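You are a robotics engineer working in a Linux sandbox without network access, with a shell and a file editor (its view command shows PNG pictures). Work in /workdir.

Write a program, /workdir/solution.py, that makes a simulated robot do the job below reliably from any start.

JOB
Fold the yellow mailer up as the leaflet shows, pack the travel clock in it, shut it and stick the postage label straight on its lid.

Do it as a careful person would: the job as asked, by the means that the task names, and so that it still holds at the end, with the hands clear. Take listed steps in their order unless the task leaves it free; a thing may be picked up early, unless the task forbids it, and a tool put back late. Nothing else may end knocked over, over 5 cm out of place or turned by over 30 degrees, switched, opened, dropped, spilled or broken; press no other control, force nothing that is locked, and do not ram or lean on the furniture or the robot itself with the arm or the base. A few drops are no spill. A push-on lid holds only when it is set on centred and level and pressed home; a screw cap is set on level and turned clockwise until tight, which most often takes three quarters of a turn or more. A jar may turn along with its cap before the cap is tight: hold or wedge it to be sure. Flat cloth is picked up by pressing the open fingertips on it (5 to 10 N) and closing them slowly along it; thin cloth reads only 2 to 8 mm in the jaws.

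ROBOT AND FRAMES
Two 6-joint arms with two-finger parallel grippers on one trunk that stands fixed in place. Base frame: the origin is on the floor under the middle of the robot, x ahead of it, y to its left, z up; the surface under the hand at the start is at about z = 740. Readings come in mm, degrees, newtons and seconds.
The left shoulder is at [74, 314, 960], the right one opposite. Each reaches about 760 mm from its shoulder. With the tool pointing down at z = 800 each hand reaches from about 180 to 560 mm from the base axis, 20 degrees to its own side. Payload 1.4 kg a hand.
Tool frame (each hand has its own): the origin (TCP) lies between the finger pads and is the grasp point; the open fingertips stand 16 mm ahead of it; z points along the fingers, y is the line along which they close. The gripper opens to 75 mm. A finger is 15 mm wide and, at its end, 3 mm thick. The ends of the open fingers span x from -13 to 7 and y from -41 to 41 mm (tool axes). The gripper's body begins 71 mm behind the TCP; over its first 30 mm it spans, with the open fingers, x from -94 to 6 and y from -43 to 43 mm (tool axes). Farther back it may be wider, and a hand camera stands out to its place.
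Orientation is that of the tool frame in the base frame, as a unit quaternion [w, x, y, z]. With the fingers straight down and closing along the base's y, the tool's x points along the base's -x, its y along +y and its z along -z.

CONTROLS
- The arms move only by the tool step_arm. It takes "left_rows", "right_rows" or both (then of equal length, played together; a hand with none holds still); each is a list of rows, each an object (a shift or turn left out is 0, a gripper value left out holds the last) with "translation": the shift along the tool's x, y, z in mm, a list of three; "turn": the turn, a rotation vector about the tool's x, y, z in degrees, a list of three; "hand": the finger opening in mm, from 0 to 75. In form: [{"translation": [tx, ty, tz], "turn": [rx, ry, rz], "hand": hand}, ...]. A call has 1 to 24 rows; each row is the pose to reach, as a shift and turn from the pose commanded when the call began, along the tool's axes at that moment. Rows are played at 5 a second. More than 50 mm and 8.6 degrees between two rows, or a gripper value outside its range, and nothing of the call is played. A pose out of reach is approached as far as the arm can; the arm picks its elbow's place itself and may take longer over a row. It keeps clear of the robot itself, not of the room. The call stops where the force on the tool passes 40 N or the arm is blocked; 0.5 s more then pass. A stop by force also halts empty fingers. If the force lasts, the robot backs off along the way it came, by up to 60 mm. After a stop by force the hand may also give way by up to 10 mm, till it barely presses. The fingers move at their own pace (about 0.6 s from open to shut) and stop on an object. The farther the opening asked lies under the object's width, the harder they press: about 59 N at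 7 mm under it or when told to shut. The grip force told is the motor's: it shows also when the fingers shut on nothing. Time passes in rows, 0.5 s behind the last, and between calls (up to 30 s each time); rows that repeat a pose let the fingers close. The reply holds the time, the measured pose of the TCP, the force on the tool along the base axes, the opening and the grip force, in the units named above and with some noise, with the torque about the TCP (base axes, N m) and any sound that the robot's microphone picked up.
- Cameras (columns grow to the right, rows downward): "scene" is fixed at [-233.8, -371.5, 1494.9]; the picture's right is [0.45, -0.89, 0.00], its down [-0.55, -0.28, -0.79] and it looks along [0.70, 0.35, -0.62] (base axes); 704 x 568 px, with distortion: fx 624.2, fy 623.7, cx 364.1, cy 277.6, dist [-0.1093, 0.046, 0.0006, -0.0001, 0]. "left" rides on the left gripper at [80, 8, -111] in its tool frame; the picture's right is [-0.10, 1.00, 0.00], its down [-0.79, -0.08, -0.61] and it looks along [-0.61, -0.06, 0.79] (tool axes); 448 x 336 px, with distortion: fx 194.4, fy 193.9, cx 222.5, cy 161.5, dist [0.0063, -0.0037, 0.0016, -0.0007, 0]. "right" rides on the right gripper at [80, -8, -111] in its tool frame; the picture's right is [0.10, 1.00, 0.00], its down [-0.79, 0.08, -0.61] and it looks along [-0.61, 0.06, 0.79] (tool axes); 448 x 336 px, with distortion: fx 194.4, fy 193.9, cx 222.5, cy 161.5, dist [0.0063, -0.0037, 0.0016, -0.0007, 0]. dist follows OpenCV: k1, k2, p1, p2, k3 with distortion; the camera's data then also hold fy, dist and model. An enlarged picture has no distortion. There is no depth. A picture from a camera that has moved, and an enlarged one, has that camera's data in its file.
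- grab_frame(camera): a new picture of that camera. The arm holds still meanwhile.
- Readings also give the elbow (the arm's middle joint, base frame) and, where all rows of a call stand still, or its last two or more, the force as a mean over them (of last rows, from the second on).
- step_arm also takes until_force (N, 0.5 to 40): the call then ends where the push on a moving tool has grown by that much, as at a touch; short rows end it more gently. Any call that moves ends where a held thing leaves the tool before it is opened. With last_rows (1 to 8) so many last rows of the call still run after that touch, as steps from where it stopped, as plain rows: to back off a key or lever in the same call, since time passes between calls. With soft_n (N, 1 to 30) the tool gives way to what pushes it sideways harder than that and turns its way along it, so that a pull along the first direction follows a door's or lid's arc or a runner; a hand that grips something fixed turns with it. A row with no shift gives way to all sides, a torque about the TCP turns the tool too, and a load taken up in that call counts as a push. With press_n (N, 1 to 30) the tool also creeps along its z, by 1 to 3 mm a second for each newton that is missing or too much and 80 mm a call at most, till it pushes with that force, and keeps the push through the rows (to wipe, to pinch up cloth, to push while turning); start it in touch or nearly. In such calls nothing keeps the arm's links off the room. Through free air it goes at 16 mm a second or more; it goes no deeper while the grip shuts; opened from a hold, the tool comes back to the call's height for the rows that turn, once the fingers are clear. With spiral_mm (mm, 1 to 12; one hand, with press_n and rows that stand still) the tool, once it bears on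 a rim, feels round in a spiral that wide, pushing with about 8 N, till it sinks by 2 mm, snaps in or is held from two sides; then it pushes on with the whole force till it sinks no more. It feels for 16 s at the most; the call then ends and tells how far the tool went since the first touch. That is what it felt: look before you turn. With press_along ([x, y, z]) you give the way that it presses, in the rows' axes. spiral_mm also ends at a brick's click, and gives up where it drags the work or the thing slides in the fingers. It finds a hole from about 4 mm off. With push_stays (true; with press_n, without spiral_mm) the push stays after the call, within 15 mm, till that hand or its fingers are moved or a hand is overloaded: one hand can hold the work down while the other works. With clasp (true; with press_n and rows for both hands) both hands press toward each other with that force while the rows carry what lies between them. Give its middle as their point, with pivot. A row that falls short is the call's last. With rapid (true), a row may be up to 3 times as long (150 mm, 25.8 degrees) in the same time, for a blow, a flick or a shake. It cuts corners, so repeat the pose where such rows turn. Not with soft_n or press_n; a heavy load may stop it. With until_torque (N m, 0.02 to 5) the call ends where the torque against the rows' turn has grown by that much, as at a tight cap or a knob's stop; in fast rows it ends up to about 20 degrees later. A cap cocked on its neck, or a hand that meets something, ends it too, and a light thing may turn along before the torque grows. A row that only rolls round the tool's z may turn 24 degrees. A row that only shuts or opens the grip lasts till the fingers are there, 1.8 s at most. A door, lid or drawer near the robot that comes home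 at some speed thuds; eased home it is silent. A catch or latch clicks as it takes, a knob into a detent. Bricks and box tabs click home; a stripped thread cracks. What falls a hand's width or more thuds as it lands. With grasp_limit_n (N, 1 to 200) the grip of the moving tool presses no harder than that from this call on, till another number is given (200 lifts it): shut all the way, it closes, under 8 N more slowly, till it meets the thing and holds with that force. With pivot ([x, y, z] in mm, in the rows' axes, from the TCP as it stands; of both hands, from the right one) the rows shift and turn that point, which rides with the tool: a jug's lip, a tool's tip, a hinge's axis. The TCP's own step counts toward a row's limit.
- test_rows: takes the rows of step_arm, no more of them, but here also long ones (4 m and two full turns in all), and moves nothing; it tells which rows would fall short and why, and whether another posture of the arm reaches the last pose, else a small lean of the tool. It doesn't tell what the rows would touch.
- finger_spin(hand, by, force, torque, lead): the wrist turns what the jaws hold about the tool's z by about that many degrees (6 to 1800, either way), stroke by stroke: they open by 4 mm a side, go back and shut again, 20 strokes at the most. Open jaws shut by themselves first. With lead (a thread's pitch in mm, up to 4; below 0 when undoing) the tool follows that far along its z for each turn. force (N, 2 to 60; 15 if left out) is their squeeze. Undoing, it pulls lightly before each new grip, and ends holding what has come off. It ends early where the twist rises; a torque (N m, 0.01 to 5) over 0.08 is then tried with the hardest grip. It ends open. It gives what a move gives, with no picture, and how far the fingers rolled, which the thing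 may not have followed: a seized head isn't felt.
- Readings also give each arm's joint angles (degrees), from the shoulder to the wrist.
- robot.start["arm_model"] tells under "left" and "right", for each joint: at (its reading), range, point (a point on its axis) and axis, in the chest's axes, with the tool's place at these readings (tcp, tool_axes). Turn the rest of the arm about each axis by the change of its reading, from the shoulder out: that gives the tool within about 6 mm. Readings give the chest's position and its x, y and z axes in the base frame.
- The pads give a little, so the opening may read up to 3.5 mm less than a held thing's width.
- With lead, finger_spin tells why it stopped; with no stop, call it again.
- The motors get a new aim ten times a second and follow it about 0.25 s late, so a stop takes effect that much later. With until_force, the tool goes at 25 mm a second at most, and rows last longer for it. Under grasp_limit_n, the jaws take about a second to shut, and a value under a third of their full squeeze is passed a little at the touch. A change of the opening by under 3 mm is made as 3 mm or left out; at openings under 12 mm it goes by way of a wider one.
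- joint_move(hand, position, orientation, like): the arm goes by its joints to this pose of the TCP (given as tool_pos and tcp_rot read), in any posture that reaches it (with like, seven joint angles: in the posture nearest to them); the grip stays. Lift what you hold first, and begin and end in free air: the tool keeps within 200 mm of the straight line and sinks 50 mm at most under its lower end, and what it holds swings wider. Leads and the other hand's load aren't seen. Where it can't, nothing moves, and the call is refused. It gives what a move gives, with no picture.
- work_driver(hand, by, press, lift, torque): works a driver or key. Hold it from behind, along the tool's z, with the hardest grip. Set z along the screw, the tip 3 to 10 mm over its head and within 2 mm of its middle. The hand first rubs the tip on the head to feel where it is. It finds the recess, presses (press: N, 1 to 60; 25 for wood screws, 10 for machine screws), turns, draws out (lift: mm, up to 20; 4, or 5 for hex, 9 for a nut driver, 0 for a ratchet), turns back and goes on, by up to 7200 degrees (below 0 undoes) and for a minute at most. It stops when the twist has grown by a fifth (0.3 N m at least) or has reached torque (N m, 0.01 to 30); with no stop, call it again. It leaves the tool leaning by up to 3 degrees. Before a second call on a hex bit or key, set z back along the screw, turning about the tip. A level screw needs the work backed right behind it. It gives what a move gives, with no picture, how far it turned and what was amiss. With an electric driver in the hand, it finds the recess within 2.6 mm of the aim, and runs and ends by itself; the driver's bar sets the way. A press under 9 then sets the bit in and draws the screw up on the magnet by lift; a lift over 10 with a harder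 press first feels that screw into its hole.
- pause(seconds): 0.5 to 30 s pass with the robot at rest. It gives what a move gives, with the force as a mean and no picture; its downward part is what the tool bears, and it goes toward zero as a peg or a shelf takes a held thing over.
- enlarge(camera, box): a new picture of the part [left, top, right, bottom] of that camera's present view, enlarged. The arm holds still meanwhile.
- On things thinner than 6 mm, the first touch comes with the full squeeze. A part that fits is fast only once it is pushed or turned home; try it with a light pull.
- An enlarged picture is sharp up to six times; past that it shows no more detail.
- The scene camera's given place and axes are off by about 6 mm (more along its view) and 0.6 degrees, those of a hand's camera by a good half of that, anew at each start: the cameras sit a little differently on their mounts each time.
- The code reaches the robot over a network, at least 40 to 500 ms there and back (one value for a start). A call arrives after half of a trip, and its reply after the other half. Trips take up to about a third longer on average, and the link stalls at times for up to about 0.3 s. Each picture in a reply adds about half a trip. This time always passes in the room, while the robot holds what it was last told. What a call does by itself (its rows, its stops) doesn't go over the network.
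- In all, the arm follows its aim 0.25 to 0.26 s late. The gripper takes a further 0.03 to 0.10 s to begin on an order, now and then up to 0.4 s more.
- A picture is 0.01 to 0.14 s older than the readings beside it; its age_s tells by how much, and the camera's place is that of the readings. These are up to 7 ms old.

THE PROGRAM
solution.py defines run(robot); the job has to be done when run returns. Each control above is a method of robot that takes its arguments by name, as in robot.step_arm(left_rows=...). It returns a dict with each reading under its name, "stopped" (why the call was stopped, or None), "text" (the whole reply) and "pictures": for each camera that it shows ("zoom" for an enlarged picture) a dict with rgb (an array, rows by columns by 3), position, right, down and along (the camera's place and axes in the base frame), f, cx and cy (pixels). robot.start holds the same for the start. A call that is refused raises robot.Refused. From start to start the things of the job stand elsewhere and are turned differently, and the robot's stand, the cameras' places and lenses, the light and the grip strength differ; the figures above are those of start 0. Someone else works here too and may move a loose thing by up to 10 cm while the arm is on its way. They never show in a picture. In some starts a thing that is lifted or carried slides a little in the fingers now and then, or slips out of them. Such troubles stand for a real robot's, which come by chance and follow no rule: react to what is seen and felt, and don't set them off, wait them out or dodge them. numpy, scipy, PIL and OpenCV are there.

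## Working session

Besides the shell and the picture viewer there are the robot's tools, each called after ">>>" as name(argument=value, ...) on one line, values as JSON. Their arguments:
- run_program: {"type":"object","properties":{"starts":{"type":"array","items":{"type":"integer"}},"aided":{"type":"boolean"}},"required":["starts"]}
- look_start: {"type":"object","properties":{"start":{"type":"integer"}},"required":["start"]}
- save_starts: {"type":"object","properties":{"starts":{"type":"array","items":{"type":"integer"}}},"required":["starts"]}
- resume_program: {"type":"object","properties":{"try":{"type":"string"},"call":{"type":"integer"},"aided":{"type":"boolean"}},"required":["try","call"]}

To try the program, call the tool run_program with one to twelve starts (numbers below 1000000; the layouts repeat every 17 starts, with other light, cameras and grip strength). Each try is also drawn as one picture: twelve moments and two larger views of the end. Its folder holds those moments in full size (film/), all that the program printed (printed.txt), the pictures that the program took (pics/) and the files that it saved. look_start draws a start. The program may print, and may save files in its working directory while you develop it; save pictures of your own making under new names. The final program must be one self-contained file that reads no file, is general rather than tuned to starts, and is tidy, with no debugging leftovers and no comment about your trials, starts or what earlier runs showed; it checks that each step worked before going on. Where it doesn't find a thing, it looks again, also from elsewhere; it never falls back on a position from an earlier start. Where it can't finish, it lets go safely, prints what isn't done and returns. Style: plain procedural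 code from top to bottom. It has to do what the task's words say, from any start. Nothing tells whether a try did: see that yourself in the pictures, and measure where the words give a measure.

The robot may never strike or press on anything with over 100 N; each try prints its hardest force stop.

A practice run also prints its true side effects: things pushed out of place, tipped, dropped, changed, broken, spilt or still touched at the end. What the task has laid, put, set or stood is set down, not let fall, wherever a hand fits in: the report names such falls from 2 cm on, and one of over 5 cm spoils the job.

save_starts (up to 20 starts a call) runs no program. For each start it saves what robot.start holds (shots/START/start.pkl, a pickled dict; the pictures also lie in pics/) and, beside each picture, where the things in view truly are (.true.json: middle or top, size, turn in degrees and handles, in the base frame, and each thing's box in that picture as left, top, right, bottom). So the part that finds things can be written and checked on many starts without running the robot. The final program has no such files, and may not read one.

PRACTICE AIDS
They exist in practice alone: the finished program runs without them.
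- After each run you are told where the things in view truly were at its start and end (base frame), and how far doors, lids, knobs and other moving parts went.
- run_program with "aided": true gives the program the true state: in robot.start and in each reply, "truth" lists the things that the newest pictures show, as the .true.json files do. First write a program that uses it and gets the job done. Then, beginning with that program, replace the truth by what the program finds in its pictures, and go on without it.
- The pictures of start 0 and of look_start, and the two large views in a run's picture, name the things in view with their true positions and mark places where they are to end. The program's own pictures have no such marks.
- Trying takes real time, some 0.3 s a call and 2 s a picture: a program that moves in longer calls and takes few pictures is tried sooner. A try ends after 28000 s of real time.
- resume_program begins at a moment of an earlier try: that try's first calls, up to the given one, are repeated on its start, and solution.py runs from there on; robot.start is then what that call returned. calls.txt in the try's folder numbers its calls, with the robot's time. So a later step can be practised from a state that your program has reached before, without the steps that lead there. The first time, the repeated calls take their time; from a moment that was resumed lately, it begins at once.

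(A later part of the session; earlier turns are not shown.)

```bash
cd /workdir && cat src/j_main.py && cat src/b_arm.py
```

```text
# ---------------------------------------------------------------- the job

def inspect(ranges=None, shapes=()):
    """Look at the mailer with both hands, from other places too if it is not made out."""
    low, shapes = S['angles']['back'] < 55, [dict(S['angles']), *shapes]
    for aside, heading, distance in ((0, 45, 120), (25, 25, 150), (35, 65, 140)):
        attempt(move, *[(watch(side, (70 + aside, 70 * low, 25), heading, 28, distance), None, 75) for side in SIDES])
        anchor()
        views = [prepare(look(side)) for side in SIDES]
        if survey(views, ranges or {}, shapes) > .7:
            return views
    raise Failed('the mailer is not in the shape expected')


def keep_in_place():
    """Bring the mailer back to the working place if it has wandered off; the later steps allow more slack."""
    off, slack = inv(S['place']) @ S['M'], 1 + ('right outer' in S['locked']) + (S['angles']['lid'] > 60)
    if S['angles']['front'] > 55 and not (abs(off[0, 3]) < 12 * slack and -6 - slack < off[1, 3] < 17 * slack and abs(yaw_of(off)) < 4 * slack):
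        attempt(slide_box, S['place'])
        inspect({'lid': (20, 92), 'tuck': (30, 102)} if S['angles']['lid'] > 20 else None)


def attempt(step, *args):
    """Do a step; where an arm is held up, let go and give None."""
    try:
        return step(*args)
    except Halted:
        let_go()


def perform(ranges, step, *args):
    """Do a step on the mailer and look at what came of it; ranges tells which creases may have moved and how far."""
    keep_in_place()
    before = dict(S['angles'])
    attempt(step, *args)
    return inspect(ranges, [before, {name: (angle + S['angles'][name]) / 2 for name, angle in before.items()}])


def achieve(least, ranges, step, *args):
    """Repeat a step until the pictures show these creases folded at least so far."""
    for tries_left in range(5, -1, -1):
        if all(S['angles'][name] >= angle for name, angle in least.items()):
            return
        if tries_left:
            perform({**{name: (-8, 100) for name in least}, **ranges}, step, *args)
    raise Failed('these parts would not stay folded: ' + ', '.join(least))


def table_edge(views):
    """How far ahead the table begins, in front of the working place."""
    x, y = np.meshgrid(np.arange(210, max(apply(S['M'], RIM)[:, 0].min() + 20, 240), 2), np.arange(-40, 161, 20))
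    edges = []
    for view in views:
        light = np.log(10 + sample(np.float32(view['rgb'].max(2)), project(view, np.dstack([x, y, np.full(x.shape, TABLE)]))))
        places, heights = strongest(light[:, 6:] - light[:, :-6], x[0, 3:-3])
        edges += list(np.where(heights > .15, places, 0))
    return np.median(edges)


def choose_place():
    """Choose where both hands reach all round the mailer, clear of the label feeder. A clock in the way is set aside."""
    feeder = apply(find_label(), [(e[0], e[1] + 39, 0) for e in edge_points(rectangle([120, 124]), 8)])
    clock = seek('left', spot_clock, 'clock')[:3, 3]
    x = np.clip(S['edge'] + 52, 365, 380)
    least = np.max(feeder[:, 1] + np.interp(feeder[:, 0] - x, [5, 40, 205, 235], [294, 250, 244, 140]))
    most = clock[1] - np.interp(clock[0] - x, [70, 120], [265, 205])
    y = np.clip(max(least, min(50, most)), 0, 193)
    note('place', S['edge'], least, most, x, y)
    if y > most + 8:
        attempt(move_clock, [x + 120, max(clock[1], y + 230)])
    S['place'] = flat(x, y, -90)


def prepare_table():
    """Calibrate the arms roughly, slide the blank near the working place, and calibrate them finely there."""
    calibrate(4, 45)
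    S['edge'] = table_edge(find_blank())
    choose_place()
    find_blank()
    slide_blank(flat(max(328, S['edge'] + 12), S['place'][1, 3], -90))
    calibrate(11, 0)
    choose_place()


def raise_walls():
    achieve({'left wing': 30}, {}, raise_wing)
    achieve({'back': 22, 'front': 11}, {'left wing': (20, 72)}, break_creases)
    achieve({'back': 70}, {'lid': (-8, 24), 'left wing': (20, 72)}, set_back_wall)
    achieve({'front': 60}, {'front': (0, 84)}, set_front_wall)


def ears(side, value):
    return {side + ' front ear': value, side + ' back ear': value}


def turn_ears_in(side, least):
    """Fold a side's ears until they rest so far in that the rising side wall does not wedge under them."""
    ranges = {**ears(side, (-8, 100)), 'front': (54, 86), 'back': (58, 86), side + ' wing': (-20, 60)}
    for angle in (least, 72):
        if any(S['angles'][name] < angle for name in ears(side, None)):
            perform(ranges, fold_ears, side, angle)
    achieve(ears(side, 60), ranges, fold_ears, side, 60)


def close_side(side):
    wall = side + ' outer'
    for tries in range(6):
        if S['angles'][wall] < 25:
            turn_ears_in(side, 83 if tries else 74)
            perform({wall: (-8, 100)}, raise_side_wall, side)
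        if S['angles'][wall] >= 25:
            perform({wall: (0, 92), side + ' inner': (0, 120), **ears(OTHER[side], (20, 100))}, lock_side_wall, side)
        if wall in S['locked']:
            return
    raise Failed('the %s wall did not click home' % side)


def close_sides():
    S['place'][0, 3] = np.interp(S['place'][1, 3], [110, 190], [388, 380])
    for side in SIDES:
        turn_ears_in(side, 74)
    for side in SIDES:
        close_side(side)


def pack():
    S['place'] = flat(380, np.interp(S['place'][1, 3], [20, 60, 190], [20, 60, 90]), -90)
    for _ in range(4):
        if clock_packed(perform({'left wing': (-40, 40), 'right wing': (-40, 40)}, pack_clock)):
            return
    raise Failed('the clock did not get into the mailer')


def shut():
    for side in SIDES:
        achieve({side + ' wing': 68}, {}, fold_wing, side)
    achieve({'tuck': 47}, {'lid': (-8, 24)}, bend_tuck)
    for _ in range(4):
        achieve({'lid': 66}, {'tuck': (30, 102)}, lower_lid)
        attempt(press_lid)
        inspect({'lid': (20, 92), 'tuck': (30, 102)})
        if S['angles']['lid'] > 85:
            keep_in_place()
            for side in SIDES:
                attempt(press_roll, side)
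            inspect({'lid': (20, 92)})
        if S['angles']['lid'] > 85:
            return
    raise Failed('the lid would not stay shut')


def stick_label():
    keep_in_place()
    for _ in range(3):
        L = attempt(take_label)
        if L is not None:
            attempt(lay_label, L)
            if all(fit_label(view, label_goal(), LYING) is None for view in inspect()):
                raise Failed('the label does not lie flat on the lid')
            return
    raise Failed('the label could not be taken from the feeder')


def let_go():
    """Take the load off both hands, open them and bring them up and away."""
    for side in SIDES:
        settle(side)
    for way in ('open', 'back', 'up', 'away'):
        for side in SIDES:
            T, gap = S['aim'][side], opening(side) + 22 * (opening(side) > S['hand'][side] + 1)
            stop = {'open': [T, (T, None, gap)], 'back': raised(T @ pose(-25 * Z), 15), 'up': raised(T, max(0, 930 - T[2, 3])),
                    'away': (tip_at([300, 50 - SIGN[side] * 270, 970], hand_axes(side, 20, 15)), None, 75)}[way]
            try:
                go(side, stop, rows=3, grasp_limit_n=200)
            except Halted:
                settle(side)
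        if way in ('up', 'away'):
            anchor()


def run(robot):
    steps = [(prepare_table, 'laying out the blank'), (raise_walls, 'raising the front and back walls'),
             (close_sides, 'closing the side walls'), (pack, 'packing the clock'), (shut, 'shutting the lid'),
             (stick_label, 'sticking on the label')]
    begin(robot)
    try:
        while steps:
            steps[0][0]()
            steps.pop(0)
        print('The mailer is folded, packed, shut and labelled.')
    except (Failed, robot.Refused) as trouble:
        print('Stopped: %s. Not done: %s.' % (trouble, ', '.join(name for _, name in steps)))
    let_go()
# ---------------------------------------------------------------- arms

JOINTS = [0, 1, 3, 4, 5, 6]
STIFFNESS = np.array([80, 80, 80, 10, 10, 10.])
# The soft wrist joints trail the others, so they are commanded ahead by this share of a row.
WRIST_LEAD = np.array([0, 0, 0, .44, .44, .44])
# An arm's calibration: joint offsets, base pose, camera mount, sag per N m, link stretch.
CAL_SPREAD = np.r_[1.3, 2, 2, 3, 2, 3, 8, 5, 4, .4, .5, .4, 3.5, 3, 3.5, .3, .4, .3, .1, .15, .8, .4, .7, .7]


def chain(side, q, stretch=(0, 0)):
    """Tool pose, joint points and joint axes of the nominal arm."""
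    m = S['model'][side]
    T, points, directions = pose(S['chest']), [], []
    for k in range(6):
        if k in (2, 3):
            T = T @ pose(stretch[k - 2] * unit(m['point'][k] - m['point'][k - 1]))
        points.append(apply(T, m['point'][k]))
        directions.append(T[:3, :3] @ m['axis'][k])
        T = T @ about(m['point'][k], m['axis'][k], q[k] - m['at'][k])
    return T @ m['tool'], np.array(points), np.array(directions)


def weight_torque(side, q):
    """Rough torque of the arm's own weight on each joint."""
    T, p, a = chain(side, q)
    centres = np.array([p[0], (p[1] + p[2]) / 2, (p[2] + p[3]) / 2, p[4], p[5], apply(T, [-44, 0, -85])])
    weights = np.array([0, 1.47, .98, .47, .4, .7]) * 9.81e-3
    levers = [weights[k:] @ (centres[k:] - p[k]) for k in range(6)]
    return np.array([r[0] * a[k, 1] - r[1] * a[k, 0] for k, r in enumerate(levers)])


def true_chain(side, q, cal, torque):
    T, p, a = chain(side, q + cal[:6] + np.r_[0, cal[18:22], 0] * torque, cal[22:24])
    shoulder = pose(p[0])
    B = shoulder @ twist(cal[6:12]) @ inv(shoulder)
    return B @ T, apply(B, p), a @ B[:3, :3].T


def solve(side, goal, q):
    """Joint readings at which the tool truly stands at the goal, and how far it falls short."""
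    m = S['model'][side]
    q = np.array(q, float)
    for _ in range(25):
        T, p, a = true_chain(side, q, S['cal'][side], weight_torque(side, q))
        tip = apply(T, TIP)
        miss = np.r_[apply(goal, TIP) - tip, rotvec(goal[:3, :3] @ T[:3, :3].T)]
        jac = np.c_[np.radians(np.cross(a, tip - p)), a].T
        for _ in range(2):
            step = np.linalg.solve(jac.T @ jac + 1e-3 * np.eye(6), jac.T @ miss)
            jac = jac * ~(((q <= m['low']) & (step < 0)) | ((q >= m['high']) & (step > 0)))
        step *= min(1, 15 / max(np.abs(step).max(), 1e-9))
        q, before = np.clip(q + step, m['low'], m['high']), q
        if np.abs(q - before).max() < .05:
            break
    return q, np.linalg.norm(miss)


def joints(side):
    return np.array(S['reply'][side + '_joint angles'], float)[JOINTS]


def read_pose(side):
    w, x, y, z = S['reply'][side + '_tcp_rot']
    return pose(S['reply'][side + '_tool_pos'], Rotation.from_quat([x, y, z, w]).as_matrix())


def reading(side):
    """The arm's joint angles, their loads, and what the read pose has beyond these rounded angles."""
    q = joints(side)
    return q, weight_torque(side, q), inv(chain(side, q)[0]) @ read_pose(side)


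def tool(side, read=None, cal=None):
    """Where the tool truly is, by the readings and the calibration."""
    q, torque, fine = read or reading(side)
    return true_chain(side, q, S['cal'][side] if cal is None else cal, torque)[0] @ fine


def opening(side):
    return S['reply'][side + '_opening']


def settle(side):
    """Go on from where the tool is."""
    S['q'][side] = joints(side)
    S['aim'][side] = tool(side)
    S['push'][side] = np.zeros(3)


def begin(robot):
    start = robot.start
    S.update(robot=robot, reply=start, chest=np.round(start['chest position']), clicks=0, locked=set(), adrift=set(),
             caught=[], angles=dict.fromkeys(NAMES[1:], 0))
    for key in ('model', 'cal', 'mount', 'cmd', 'q', 'aim', 'hand', 'way', 'lag', 'lags', 'push'):
        S[key] = {}
    for side in SIDES:
        m = start['arm_model'][side]
        limits = np.array(m['range'], float)[JOINTS]
        S['model'][side] = {
            'at': np.array(m['at'], float)[JOINTS], 'point': np.array(m['point'], float)[JOINTS],
            'axis': np.array([unit(m['axis'][j]) for j in JOINTS]), 'low': limits[:, 0] + [3, 3, 15, 3, 3, 3],
            'high': limits[:, 1] - 3,
            'tool': pose(m['tcp'], Rotation.from_matrix(np.array(m['tool_axes']).T).as_matrix())}
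        S['cal'][side] = np.zeros(len(CAL_SPREAD))
        S['mount'][side] = inv(read_pose(side)) @ camera_pose(start['pictures'][side])
        S['hand'][side] = opening(side)
        S['way'][side] = np.zeros(6)
        S['lag'][side] = np.zeros((3, 6))
        S['lags'][side] = []
        S['cmd'][side] = read_pose(side)
        settle(side)


def command(side, goal, push):
    """The joint angles to command so that the soft arm comes to rest at the goal, its fingertips pushing with that force."""
    q = solve(side, goal, S['q'][side])[0]
    S['way'][side] = np.clip(S['way'][side] + (q - S['q'][side]) / .15, -1, 1)
    S['q'][side] = q
    friction, sag, bias = S['lag'][side]
    T, p, a = chain(side, q)
    strain = np.degrees(np.cross(a, apply(T, TIP) - p) @ push / 1000 / STIFFNESS)
    return q + friction * S['way'][side] + sag * weight_torque(side, q) + bias + strain


def learn_lag(side):
    """With the arm at rest in free air, update its joints' friction and sag."""
    q = joints(side)
    _, p, a = chain(side, q)
    now, cmd = read_pose(side), S['cmd'][side]
    jac = np.c_[np.radians(np.cross(a, now[:3, 3] - p)), a].T
    behind = np.linalg.solve(jac, np.r_[cmd[:3, 3] - now[:3, 3], rotvec(cmd[:3, :3] @ now[:3, :3].T)])
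    S['lags'][side].append((behind, S['way'][side].copy(), weight_torque(side, q)))
    behind, way, torque = map(np.array, zip(*S['lags'][side]))
    for k in range(6):
        A = np.r_[np.c_[way[:, k], torque[:, k], np.ones(len(way))], np.diag([.7, .5, 1.])]
        S['lag'][side][:, k] = np.linalg.lstsq(A, np.r_[np.clip(behind[:, k], -2.5, 2.5), .15, 0, 0], rcond=None)[0]


def cut_rows(targets):
    """Cut the way through the commanded poses into rows, each with the number of targets that it has reached."""
    rows, last = [], dict(S['cmd'])
    for i, target in enumerate(targets[:25]):
        moves = [untwist(inv(last[side]) @ T) for side, (T, _) in target.items()]
        parts = 1 + int(max(max(np.linalg.norm(d[:3]) / 47, np.linalg.norm(d[3:]) / 8.3) for d in moves))
        for k in range(1, parts + 1):
            rows.append((i + k // parts, {side: (between(last[side], T, k / parts), hand) for side, (T, hand) in target.items()}))
        last.update({side: T for side, (T, _) in target.items()})
    return rows[:24 if len(rows) <= 24 else 20]


def send(rows, options):
    """Play rows of commanded poses in one call. Gives the number of targets reached."""
    arguments = {}
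    for _, row in rows:
        for side, (T, hand) in row.items():
            d = untwist(inv(S['cmd'][side]) @ T)
            arguments.setdefault(side + '_rows', []).append({'translation': d[:3].tolist(), 'turn': d[3:].tolist()})
            if hand is not None:
                arguments[side + '_rows'][-1]['hand'] = S['hand'][side] = float(np.clip(hand, 0, 75))
    S['reply'] = S['robot'].step_arm(**arguments, **options)
    S['clicks'] += 'click' in S['reply']['text']
    if S['reply']['stopped']:
        S['cmd'] = {side: read_pose(side) for side in SIDES}
        heard()
        parted = re.search(r'row (\d+) \((\w+) hand\): the held thing left', S['reply']['stopped'])
        if parted and opening(parted[2]) > 1:
            return max(0, rows[int(parted[1]) - 1][0] - 1)
        S['adrift'] |= set(SIDES)
        raise Halted('an arm was stopped')
    short = re.search(r'(\w+) hand out of reach.*?row (\d+): [^;]*; short by ([\d.]+) mm and ([\d.]+) deg', S['reply']['text'])
    for reached, row in rows[:int(short[2]) if short else None]:
        before = dict(S['cmd'])
        S['cmd'].update({side: T for side, (T, _) in row.items()})
    heard()
    if short:
        side, miss = short[1], np.hypot(float(short[3]), float(short[4]))
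        length = np.linalg.norm(untwist(inv(before[side]) @ S['cmd'][side]))
        S['cmd'][side] = between(S['cmd'][side], before[side], miss / max(length, miss, 1))
        S['adrift'].add(side)
        if miss > 4:
            raise Halted('an arm fell short')
    return reached


def anchor():
    """In free air, command a tool's pose outright if a row that fell short has left it uncertain."""
    for side in sorted(S['adrift']):
        x, y, z, w = Rotation.from_matrix(S['cmd'][side][:3, :3]).as_quat()
        try:
            S['reply'] = S['robot'].joint_move(hand=side, position=S['cmd'][side][:3, 3].tolist(), orientation=[w, x, y, z],
                                               like=S['reply'][side + '_joint angles'])
        except S['robot'].Refused:
            continue
        S['adrift'].remove(side)


def play(paths, **options):
    """Play paths (side: list of (true pose, opening, push)) together."""
    goals = [{side: path[min(i, len(path) - 1)] for side, path in paths.items()} for i in range(max(map(len, paths.values())))]
    angles = []
    for goal in goals:
        angles.append({side: command(side, T, push) for side, (T, _, push) in goal.items()})
        planned(goal)
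    targets = [{side: (chain(side, q[side] + WRIST_LEAD * (later[side] - q[side]))[0], goal[side][1]) for side in paths}
               for goal, q, later in zip(goals, angles, angles[1:] + angles[-1:])]
    for side in paths:
        S['aim'][side], _, S['push'][side] = paths[side][-1]
    resting = {side: (T, None) for side, T in S['cmd'].items()}
    while targets:
        targets = targets[send(cut_rows(targets), options):]
        if S['reply']['stopped']:
            targets = [{**resting, **target} for target in targets]


def move(left=None, right=None, hands=(None, None), pushes=(None, None), mm=35, rows=1, hold=0, **options):
    """Move either or both tools through a pose or a list of poses, at most mm a row and at least rows a leg.

    A pose in a list may be a tuple (pose, push) or (pose, push, opening). Pushes are in the mailer's axes."""
    ways = {}
    for side, way, hand, push in zip(SIDES, (left, right), hands, pushes):
        if way is not None:
            ways[side] = [(S['aim'][side], S['push'][side], None)]
            for stop in way if isinstance(way, list) else [way]:
                T, force, gap = (stop + (hand,))[:3] if isinstance(stop, tuple) else (stop, push, hand)
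                ways[side].append((T, np.zeros(3) if force is None else S['M'][:3, :3] @ force, gap))
    paths = {side: [] for side in ways}
    for i in range(1, max(map(len, ways.values()))):
        legs = {side: (way[min(i - 1, len(way) - 1)], way[min(i, len(way) - 1)]) for side, way in ways.items()}
        count = max(rows, 1 + int(max(max(np.linalg.norm(apply(b[0], TIP) - apply(a[0], TIP)) / (mm + .01),
                                          np.linalg.norm(untwist(inv(a[0]) @ b[0])[3:]) / 7.6) for a, b in legs.values())))
        for side, (a, b) in legs.items():
            paths[side] += [(between(a[0], b[0], t), b[2], a[1] + t * (b[1] - a[1])) for t in np.arange(1, count + 1) / count]
    return play({side: path + path[-1:] * hold for side, path in paths.items()}, **options)


def go(side, way, hand=None, push=None, **options):
    return move(**{side: way}, hands=(hand, hand), pushes=(push, push), **options)


def grip(side, hand, rows=2, **options):
    return play({side: [(S['aim'][side], hand, S['push'][side])] * rows}, **options)


def wait(seconds):
    S['reply'] = S['robot'].pause(seconds=seconds)
    heard()


def hand_axes(side, heading, lean=0, tilt=0):
    """Fingers down, leaning toward a heading (degrees inward from straight ahead), the camera behind them.

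    A tilt turns the pad of the outer finger upward."""
    return rot(Z, SIGN[side] * heading) @ rot(X, SIGN[side] * tilt) @ rot(Y, -lean) @ axes(-Z, x=-X)


def hand_parts(gap):
    """The hand's shape in the tool frame, as the corners of convex parts."""
    def block(xs, ys, zs):
        return [(x, y, z) for x in xs for y in ys for z in zs]
    sections = [(16.5, -3, 2), (-20, -37, 9), (-38, -53, 17), (-52, -90, 27), (-66, -90, 27)]
    parts = [block((-92, 8), (-45, 45), (-66, -86)), block((-70, -18), (-26, 26), (-86, -200)),
             block((-18, 105), (-20, 20), (-104, -138))]
    for s in (-1, 1):
        parts += [[p for z, x, y in sections[k:k + 2] for p in block((x, 7.5), (s * gap / 2, s * (gap / 2 + y)), (z,))] for k in range(4)]
    return np.array(parts, float)


def wrist_points(side, T, gap=0):
    """Where the wrist would be with the tool at T; None if that is out of reach or the hand would meet the trunk."""
    q, short = solve(side, T, [SIGN[side] * 35, 50, 70, 60, 90, 0])
    corners, wrist = apply(T, hand_parts(gap).reshape(-1, 3)), chain(side, q)[1][3:]
    if short > 1 or wrist[0, 0] < 160 or ((corners[:, 0] < 170) & (corners[:, 2] < 855)).any():
        return None
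    return np.r_[wrist, apply(T, [[-44, 0, -70], [50, 0, -120]])]
```

```bash
cd /workdir && cat src/e_cal.py && cat src/i_things.py
```

```text
# ---------------------------------------------------------------- calibration

def finger_corners(gap):
    """The corners of the two fingertips that stand out in the hand camera's picture."""
    return np.array([[5.8, -gap / 2 - 1.3, 16], [5.8, gap / 2 + 1.3, 16]])


def sight_fingertips(side):
    """Rays from the hand's camera to its two fingertips, or None against a dark background."""
    corners = apply(inv(S['mount'][side]), finger_corners(opening(side)))
    col, row = pixels(S['robot'].start['pictures'][side], corners).mean(0)
    view = look(side, [col - 76, row - 57, col + 76, row + 57])
    zoom = view['f'] / S['robot'].start['pictures'][side]['f']
    found = []
    for q in pixels(view, corners):
        left, top = np.maximum(q - zoom * np.array([20, 18]), 0).astype(int)
        patch = view['rgb'][top:top + int(42 * zoom), left:left + int(40 * zoom)].max(2)
        patch = cv2.resize(cv2.GaussianBlur(patch, (0, 0), .7), None, fx=3, fy=3, interpolation=cv2.INTER_CUBIC)
        dark, bright = np.percentile(patch, [5, 70])
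        labels = cv2.connectedComponents(np.uint8(patch < (dark + bright) / 2))[1]
        if bright - dark < 40 or not labels[-1].any():
            return None
        rows, cols = np.nonzero(labels == np.bincount(labels[-1][labels[-1] > 0]).argmax())
        if rows.min() == 0:
            return None
        found.append([left + (cols[rows < rows.min() + 3 * zoom].mean() + .5) / 3 - .5, top + rows.min() / 3 - .5])
    seen = rays(view, found)[:, :2]
    expected = corners[:, :2] / corners[:, 2:]
    gap = np.abs(np.diff(seen - expected, axis=0)[0])
    return (seen, opening(side)) if gap[0] < .06 and gap[1] < .015 else None


def fit_calibration(sights, tips):
    """Fit both arms' errors, their cameras' mounts and the blank's place to all sightings."""
    count, M0 = len(CAL_SPREAD), S['M']

    def arm_misses(side, x, M):
        cal = x * CAL_SPREAD
        misses = [x] + [weight @ untwist(inv(eye(side, read, cal) @ C) @ M) for read, C, weight in sights[side]]
        for seen, gap in tips[side]:
            c = apply(inv(twist(cal[12:18]) @ S['mount'][side]), finger_corners(gap))
            misses.append((c[:, :2] / c[:, 2:] - seen).ravel() / .0012)
        return np.concatenate(misses)

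    def misses(x):
        M = M0 @ flat(*x[-3:], z=0)
        return np.r_[arm_misses('left', x[:count], M), arm_misses('right', x[count:-3], M), x[-3:] / 30]
    first = np.r_[S['cal']['left'] / CAL_SPREAD, S['cal']['right'] / CAL_SPREAD, 0, 0, 0]
    fit = least_squares(misses, first, loss='soft_l1', f_scale=2.5, max_nfev=15)
    S['M'] = M0 @ flat(*fit.x[-3:], z=0)
    for side, x in zip(SIDES, (fit.x[:count], fit.x[count:-3])):
        before = tool(side)
        S['cal'][side] = x * CAL_SPREAD
        S['aim'][side] = tool(side) @ inv(before) @ S['aim'][side]
    note('cal', round(fit.cost), len(fit.fun), S['M'][:3, 3], yaw_of(S['M']), S['cal']['left'][:6], S['cal']['right'][:6])


def lookout(side, heading=40):
    return tip_at([290, -SIGN[side] * 210 + 30, 945], hand_axes(side, heading, -5))


def find_blank():
    for heading in (40, 10, 70):
        move(lookout('left', heading), lookout('right', heading), hands=(75, 75))
        for side in SIDES:
            learn_lag(side)
        views = [look(side) for side in SIDES]
        rough = search_blank(views)
        for view in views:
            fit = fit_blank(view, rough) if rough is not None else None
            if fit:
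                T = view['pose'] @ fit[0]
                S['M'] = flat(T[0, 3], T[1, 3], yaw_of(T))
                note('found', S['M'][:2, 3], round(yaw_of(T), 1))
                return views
    raise Failed('the flat mailer was not found')


def tour(side, count, height):
    """Look at the flat blank from several postures of one arm. Gives the pictures and sightings of the fingertips."""
    views, tips = [], []
    middle = flat(*np.clip(S['M'][:2, 3], [345, 20], [385, 130]), -90) @ inv(S['M'])
    for x, y, z, *posture in [(100, 0, 100, 45, 28, 0), (80, 0, 50, 0, 30, 15), (60, 40, 55, 25, 0, 0), (45, 20, 40, 90, 34, 0),
                              (40, 0, 60, 90, 34, 25), (45, 120, 50, 90, 35, 0), (90, 100, 60, 5, 20, 20), (150, 10, 55, 0, 5, 10),
                              (130, 0, 45, 75, 30, -10), (70, 40, 95, 90, 50, 0), (30, 30, 70, 90, 32, -35)][:count]:
        go(side, middle @ at(side, (x, y, z + height), *posture), hold=1)
        learn_lag(side)
        views.append(look(side))
        if len(tips) < 2:
            tips += filter(None, [sight_fingertips(side)])
    go(side, lookout(side))
    return views, tips


def sight_blank(view):
    """The arm's readings for a picture, the blank's pose before its camera and the weights of that pose; or None."""
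    fit = fit_blank({**view, 'pose': eye(view['name'], view['read'])}, S['M'])
    for tilt in ((5, 0), (-5, 0), (0, 5), (0, -5)):
        fit = fit or fit_blank({**view, 'pose': view['pose'] @ twist([0, 0, 0, *tilt, 0])}, S['M'])
    slack = np.diag([.4, .4, .3, .08, .08, .08]) ** 2
    return fit and (view['read'], fit[0], np.linalg.cholesky(np.linalg.inv(fit[1] + slack)).T)


def calibrate(count, height):
    """Calibrate both arms on the flat blank. The resting hand watches that the blank stays where it is meanwhile."""
    for _ in range(4):
        find_blank()
        views, tips, still = {}, {}, True
        for side in SIDES:
            before = look(OTHER[side])
            views[side], tips[side] = tour(side, count, height)
            after = look(OTHER[side])
            changed = (yellow_mask(before) != yellow_mask(after)) & (hand_mask(before) + hand_mask(after) == 0)
            still = still and cv2.erode(np.uint8(changed), np.ones((3, 3))).sum() < .02 * yellow_mask(before).sum()
        for _ in range(2 * still):
            sights = {side: list(filter(None, map(sight_blank, views[side]))) for side in SIDES}
            note('sights', [(len(sights[side]), len(tips[side])) for side in SIDES])
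            fit_calibration(sights, tips)
            if all(len(sights[side]) >= .75 * count and tips[side] for side in SIDES):
                return
    raise Failed('the arms could not be calibrated')




# ---------------------------------------------------------------- the clock and the label

CLOCK = np.array([72., 50., 24.])
LABEL = np.array([60., 84.])
FEEDER_TOP = TABLE + 75
LYING = (20, 20, 3, .5, .5, 20)
HANGING = (8, 8, 3, 4, 1.5, 8)


def rectangle(size):
    return np.array([(-1, -1), (1, -1), (1, 1), (-1, 1)]) * np.asarray(size)[:2] / 2


def blue_mask(view):
    rgb = cv2.GaussianBlur(view['rgb'].astype(np.float32), (0, 0), .7) + 8
    plain = rgb[rgb.max(2) < 258]
    red, green, blue = np.moveaxis(rgb / np.median(plain[plain.min(1) >= np.percentile(plain.min(1), 80)], axis=0), 2, 0)
    mask = (blue > 1.19 * red) & (blue > 1.06 * green) & (red < .6) & (hand_mask(view) == 0)
    return cv2.morphologyEx(np.uint8(mask), cv2.MORPH_CLOSE, np.ones((5, 5)))


def spot_clock(view):
    """The clock's pose in a picture, from the outline of its blue case; None if it is not in full view."""
    turns = np.arange(0, 360, 10)
    ways = np.c_[cosd(turns), sind(turns)]
    case = np.array([(*(c + r * w), z) for c in rectangle(CLOCK - 10) for w in ways[::3] for r, z in ((4.5, 6), (4.5, 20), (2, 24))])
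    best = (1.2, None)
    for contour in sorted(cv2.findContours(blue_mask(view), cv2.RETR_EXTERNAL, cv2.CHAIN_APPROX_NONE)[0], key=len)[-3:]:
        if len(contour) < 40:
            continue
        extent = (contour[:, 0] @ ways.T).max(0) + .3
        centre = on_level(view, contour[:, 0], TABLE + CLOCK[2] / 2).mean(0)
        mm = np.linalg.norm(centre - view['pose'][:3, 3]) / view['f']

        def misses(x):
            return np.r_[((project(view, apply(flat(*x), case)) @ ways.T).max(0) - extent) * mm, (x[3] - TABLE) / 2]
        for yaw in (0, 45, 90, 135):
            fit = least_squares(misses, [*centre[:2], yaw, TABLE], max_nfev=20)
            best = min(best, (np.sqrt(np.mean(fit.fun ** 2)) / max(1, mm), flat(*fit.x[:3])), key=lambda b: b[0])
    return best[1]


def fit_label(view, L, spread, reaches=(10, 6, 3, 2)):
    """Fit the edges of the flat label, which is bright in blue against the feeder and the mailer alike.

    spread tells how far it may lie from the pose L along and about each of its axes. Gives None if it is not there."""
    edges = np.array(edge_points(rectangle(LABEL), 3))
    points, out = (np.c_[part, np.zeros(len(edges))] for part in (edges[:, :2], edges[:, 2:]))
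    blue, hands = cv2.GaussianBlur(view['rgb'][..., 2].astype(np.float32), (0, 0), .7), hand_mask(view)
    mm = np.linalg.norm(L[:3, 3] - view['pose'][:3, 3]) / view['f']
    x = np.zeros(7)

    def misses(x):
        back = inv(L @ twist(x))
        c, p = apply(back, view['pose'][:3, 3]), apply(back, found)
        return ((c + (p - c) * (c[2] / (c[2] - p[:, 2]))[:, None] - points) * out).sum(1)[ok] - x[6]
    for reach in reaches:
        steps = np.arange(-4 * reach - 8, 4 * reach + 9) * max(mm, .8) / 2
        line = project(view, apply(L @ twist(x), points[:, None] + steps[:, None] * out[:, None]))
        b = sample(blue, line)
        shift, height = strongest(b[:, 6:-10] - np.maximum(b[:, 10:-6], np.maximum(b[:, 13:-3], b[:, 16:])), steps[8:-8])
        found = apply(L @ twist(x), points + shift[:, None] * out)
        ok = (height > .2 * np.percentile(b, 85)) & (sample(hands, project(view, found)) == 0)
        if ok.sum() < 30:
            return None
        x = least_squares(lambda x: np.r_[np.arctan(misses(x) * 4 / reach) * reach / 4, x / np.r_[spread, .2 * mm]], x).x
    return L @ twist(x) if (np.abs(misses(x)) < max(.9, .6 * mm)).sum() > .4 * len(edges) else None


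def spot_label(view):
    """The pose of the label on its dark feeder in a picture, its y axis pointing away from its free end; or None."""
    def on_feeder(L):
        u, v, _ = np.moveaxis(apply(inv(L), level), 2, 0)
        inside = np.maximum(np.abs(u) - LABEL[0] / 2, np.abs(v) - LABEL[1] / 2)
        label, feeder = (inside < -5) & (v > -16), (inside > 6) & (inside < 16) & (v > 4)
        return (seen[inside < 0].mean() > .8 and seen[feeder].mean() > .4
                and np.percentile(light[label & seen], 20) > np.percentile(light[feeder & seen], 70) + .42)
    cell = 2
    x, y = np.meshgrid(np.arange(150, 800, cell), np.arange(-600, 300, cell))
    level = np.dstack([x, y, np.full(x.shape, FEEDER_TOP)])
    q = project(view, level)
    seen = sample(np.pad(hand_mask(view) | yellow_mask(view), 1, constant_values=1), q + 1) == 0
    light = cv2.morphologyEx(np.log(10 + sample(np.float32(view['rgb'].max(2)), q)), cv2.MORPH_CLOSE, np.ones((5, 5)))
    slopes = np.array(np.gradient(cv2.GaussianBlur(light, (0, 0), 1)))[::-1]
    slopes *= seen / (np.hypot(*slopes) + .1)
    edges, guesses = np.array(edge_points(rectangle(LABEL), 3)), []
    for yaw in range(-164, -15, 4):
        turn, shape = rot(Z, yaw)[:2, :2], np.zeros((2, 61, 61), np.float32)
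        cols, rows = np.int32(turn @ edges[:, :2].T / cell + 30.5)
        shape[:, rows, cols] = -turn @ edges[:, 2:].T
        _, score, _, (col, row) = cv2.minMaxLoc(sum(cv2.filter2D(slope, -1, part) for slope, part in zip(slopes, shape)))
        guesses.append((score, x[row, col], y[row, col], yaw))
    for _, *guess in sorted(guesses, reverse=True)[:6]:
        L = fit_label(view, flat(*guess, FEEDER_TOP), LYING, (4, 3, 2))
        if L is not None and on_feeder(L):
            return L
    return None


def seek(side, spot, name):
    """Look for a thing on a hand's own side of the table, from one place after another."""
    for x, y, heading, lean in ((315, 300, 0, 24), (400, 250, 0, 24), (260, 370, 0, 5), (380, 360, -15, 30), (330, 170, 25, 15),
                                (440, 340, 0, 24), (290, 225, 0, 15)):
        go(side, tip_at([x, 50 - SIGN[side] * y, 915], hand_axes(side, heading, lean)), 75)
        T = spot(look(side))
        if T is not None:
            return T
    raise Failed('the %s was not found' % name)


def find_label():
    """Find the label from afar, then take its pose from close by."""
    def spot_closer(view):
        far = spot_label(view)
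        for lean in () if far is None else (20, 32):
            go('right', tip_at(far[:3, 3], hand_axes('right', np.clip(yaw_of(far) + 90, -25, 25), lean), [0, 0, 125]), hold=1)
            near = spot_label(look('right'))
            if near is not None:
                return near
        return None
    return seek('right', spot_closer, 'label')


def clock_grip(C):
    """A tool pose that takes the clock across its width, and how much it leans along its length."""
    first = wrap(-yaw_of(C) - 20, 180) + 20
    for lean, tilt in ((12, 0), (24, 0), (12, -15), (12, 15), (24, -25), (24, 25)):
        for heading in (first, wrap(first + 180)):
            T = tip_at(apply(C, [0, 0, 6]), hand_axes('left', heading, lean, tilt))
            if all(wrist_points('left', raised(T, z), 75) is not None for z in (0, 50)):
                return T, lean
    raise Failed('the clock is out of reach')


def holds_clock():
    return 43 < opening('left') < 56


def take_clock():
    C = seek('left', spot_clock, 'clock')
    for height in (90, 48, 48, 48):
        go('left', raised(clock_grip(C)[0], height), 75, hold=2)
        before, C = C, spot_clock(look('left'))
        if C is None:
            return None
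        if height < 50 and np.linalg.norm(C[:3, 3] - before[:3, 3]) < 6:
            break
    T, lean = clock_grip(C)
    go('left', [raised(T, 26), T], mm=10)
    grip('left', 38, 7, grasp_limit_n=45)
    go('left', raised(T, 12), mm=5)
    if holds_clock():
        return lean
    go('left', T, 75, rows=3, grasp_limit_n=200)
    return None


def set_clock_down(ways):
    """Carry the clock along these ways, as long as it stays in the fingers, and let it go at the end of the last."""
    for way in ways + [(ways[-1], -2 * Z)]:
        if holds_clock():
            go('left', way, mm=15, rows=3)
    go('left', S['aim']['left'], 58, rows=4, grasp_limit_n=200)
    go('left', S['aim']['left'] @ pose(-62 * Z))


def move_clock(place):
    if take_clock() is not None:
        T = tip_at([*place, TABLE + 6], S['aim']['left'][:3, :3])
        set_clock_down([raised(T, 12), T])
    rise('left', 50, 75)


def pack_clock():
    """Carry the clock low over the table, then lower it into the mailer along the open lid."""
    move(parked('left'), parked('right'))
    lean = take_clock()
    if lean is None:
        rise('left', 100, 75)
        return
    T = at('left', (0, -4, CARD + 9), 90, lean, np.clip(83 - S['angles']['back'] - S['angles']['lid'], -14, -8), TIP)
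    over = T @ pose(-60 * np.array([sind(lean), 0, cosd(lean)]))
    set_clock_down([[shifted(over, -190, -20, -48), shifted(over, -150, -15, -48)], shifted(over, -140, -15), [shifted(over, 0, -15), over], T])
    go('left', [shifted(S['aim']['left'], 0, -25, 10), shifted(S['aim']['left'], -90, -25, 30), parked('left')])


def clock_packed(views):
    for view in views:
        floor = np.zeros(view['yellow'].shape, np.uint8)
        fill_convex(floor, view, apply(S['M'], np.c_[rectangle([160, 100]), np.full(4, CARD + CLOCK[2])]))
        if blue_mask(view)[floor > 0].sum() > .015 * floor.sum():
            return True
    return False


def label_grip(L, skew, pitch, y=-24, z=0, point=TIP):
    """Tool pose with the fingers over and under the label's near end."""
    return L @ tip_at([0, y, z], rot(X, -pitch) @ axes([-sind(skew), cosd(skew), 0], y=-Z), point)


def label_goal(slope=0):
    """The label's place on the lid, its near end raised by an angle."""
    return S['M'] @ pose([21, 1.5, 50]) @ about([0, LABEL[1] / 2, 0], X, -slope)


def label_posture(L):
    """How the fingers may stand to the label on the feeder: their skew and their pitch, as flat as may be."""
    for pitch in (30, 36, 42, 48, 54):
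        for skew in (-10, 0, 10, -20):
            if all(wrist_points('right', label_grip(L, skew, pitch, y, z), 40) is not None for y, z in ((-24, 5), (-48, 24), (-15, 50))):
                return skew, pitch
    raise Failed('the label is out of reach')


def take_label():
    """Peel the label off the feeder and hold it over the lid. Gives its pose there, or None if it is not in the fingers."""
    def jaws(gap, lift, below=0, depth=16):
        edge = -14 - 28 * cosd(lift), 28 * sind(lift)
        return label_grip(L, skew, pitch, *edge, TIP + [0, gap / 2 - below, -depth]), None, gap
    lookouts = [watch('left', (-30, y, 55), heading, lean, 140) for y, heading, lean in ((20, 98, 35), (40, 102, 22), (20, 98, 48))]
    go('left', lookouts[0], 75)
    L = find_label()
    skew, pitch = label_posture(L)
    before = jaws(48, 0, 13, -14)[0]
    way = [raised(before @ pose(14 * Z), 72), raised(before @ pose(-2 * Z), 25), before]
    go('right', way, 48, rows=3, hold=1)
    L = fit_label(look('right'), L, (5, 5, 5, 1, 1, 3))
    if L is None:
        go('right', way[::-1])
        return None
    go('right', jaws(48, 0, 13), rows=5, hold=1)
    go('right', [jaws(gap, share * pitch) for gap, share in ((30, .1), (14, .55), (0, .85), (0, .85))], rows=3)
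    go('right', [label_grip(L, skew, pitch + 3, -13, z) for z in (53, 80)], mm=6)
    hover = label_grip(label_goal(), skew, 33, -11, 60)
    go('right', [shifted(hover, 110, 0, 45), raised(hover, 15), hover])
    for T in lookouts:
        go('left', T, hold=2)
        view = look('left')
        for turn in (0, -16, 16):
            L = fit_label(view, tool('right') @ inv(label_grip(np.eye(4), skew + turn, -6, -27)), HANGING, (16, 10, 6, 3, 2))
            if L is not None:
                note('   hanging', untwist(inv(tool('right') @ inv(label_grip(np.eye(4), skew, -6, -27))) @ L))
                return L
    return None


def lay_label(L):
    """Set the label's far edge on the lid, roll it down, and press it on all over."""
    T = label_goal(np.degrees(np.arccos(L[2, 2]))) @ inv(L) @ S['aim']['right']
    held = apply(inv(L) @ S['aim']['right'], TIP)
    way = [tip_at(apply(label_goal(a), held), T[:3, :3]) for a in (38, 28, 16, 6)]
    go('right', [raised(way[0], 10)] + way, mm=4)
    hold_down('left', -19, 16, 28, 42, 6, 98, z=50)
    go('right', way[-1] @ pose(-5 * Y), 14, rows=3)
    go('right', [shifted(S['aim']['right'], x, y) for x, y in ((3, -22), (60, -24))], mm=4)
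    go('right', shifted(S['aim']['right'], 110, 20, 45))
    go('right', parked('right'))
    for x, y in ((0, -13), (-18, -18), (18, -18), (18, 21), (-18, 21)):
        T = at('left', (x - 21, y, 50), 90, 30)
        go('left', [S['aim']['left'], raised(S['aim']['left'], 20), raised(T, 20), raised(T, 3), (T, -8 * Z)], rows=2, hold=2)
    let_up('left', 40)
    go('left', parked('left'))
```

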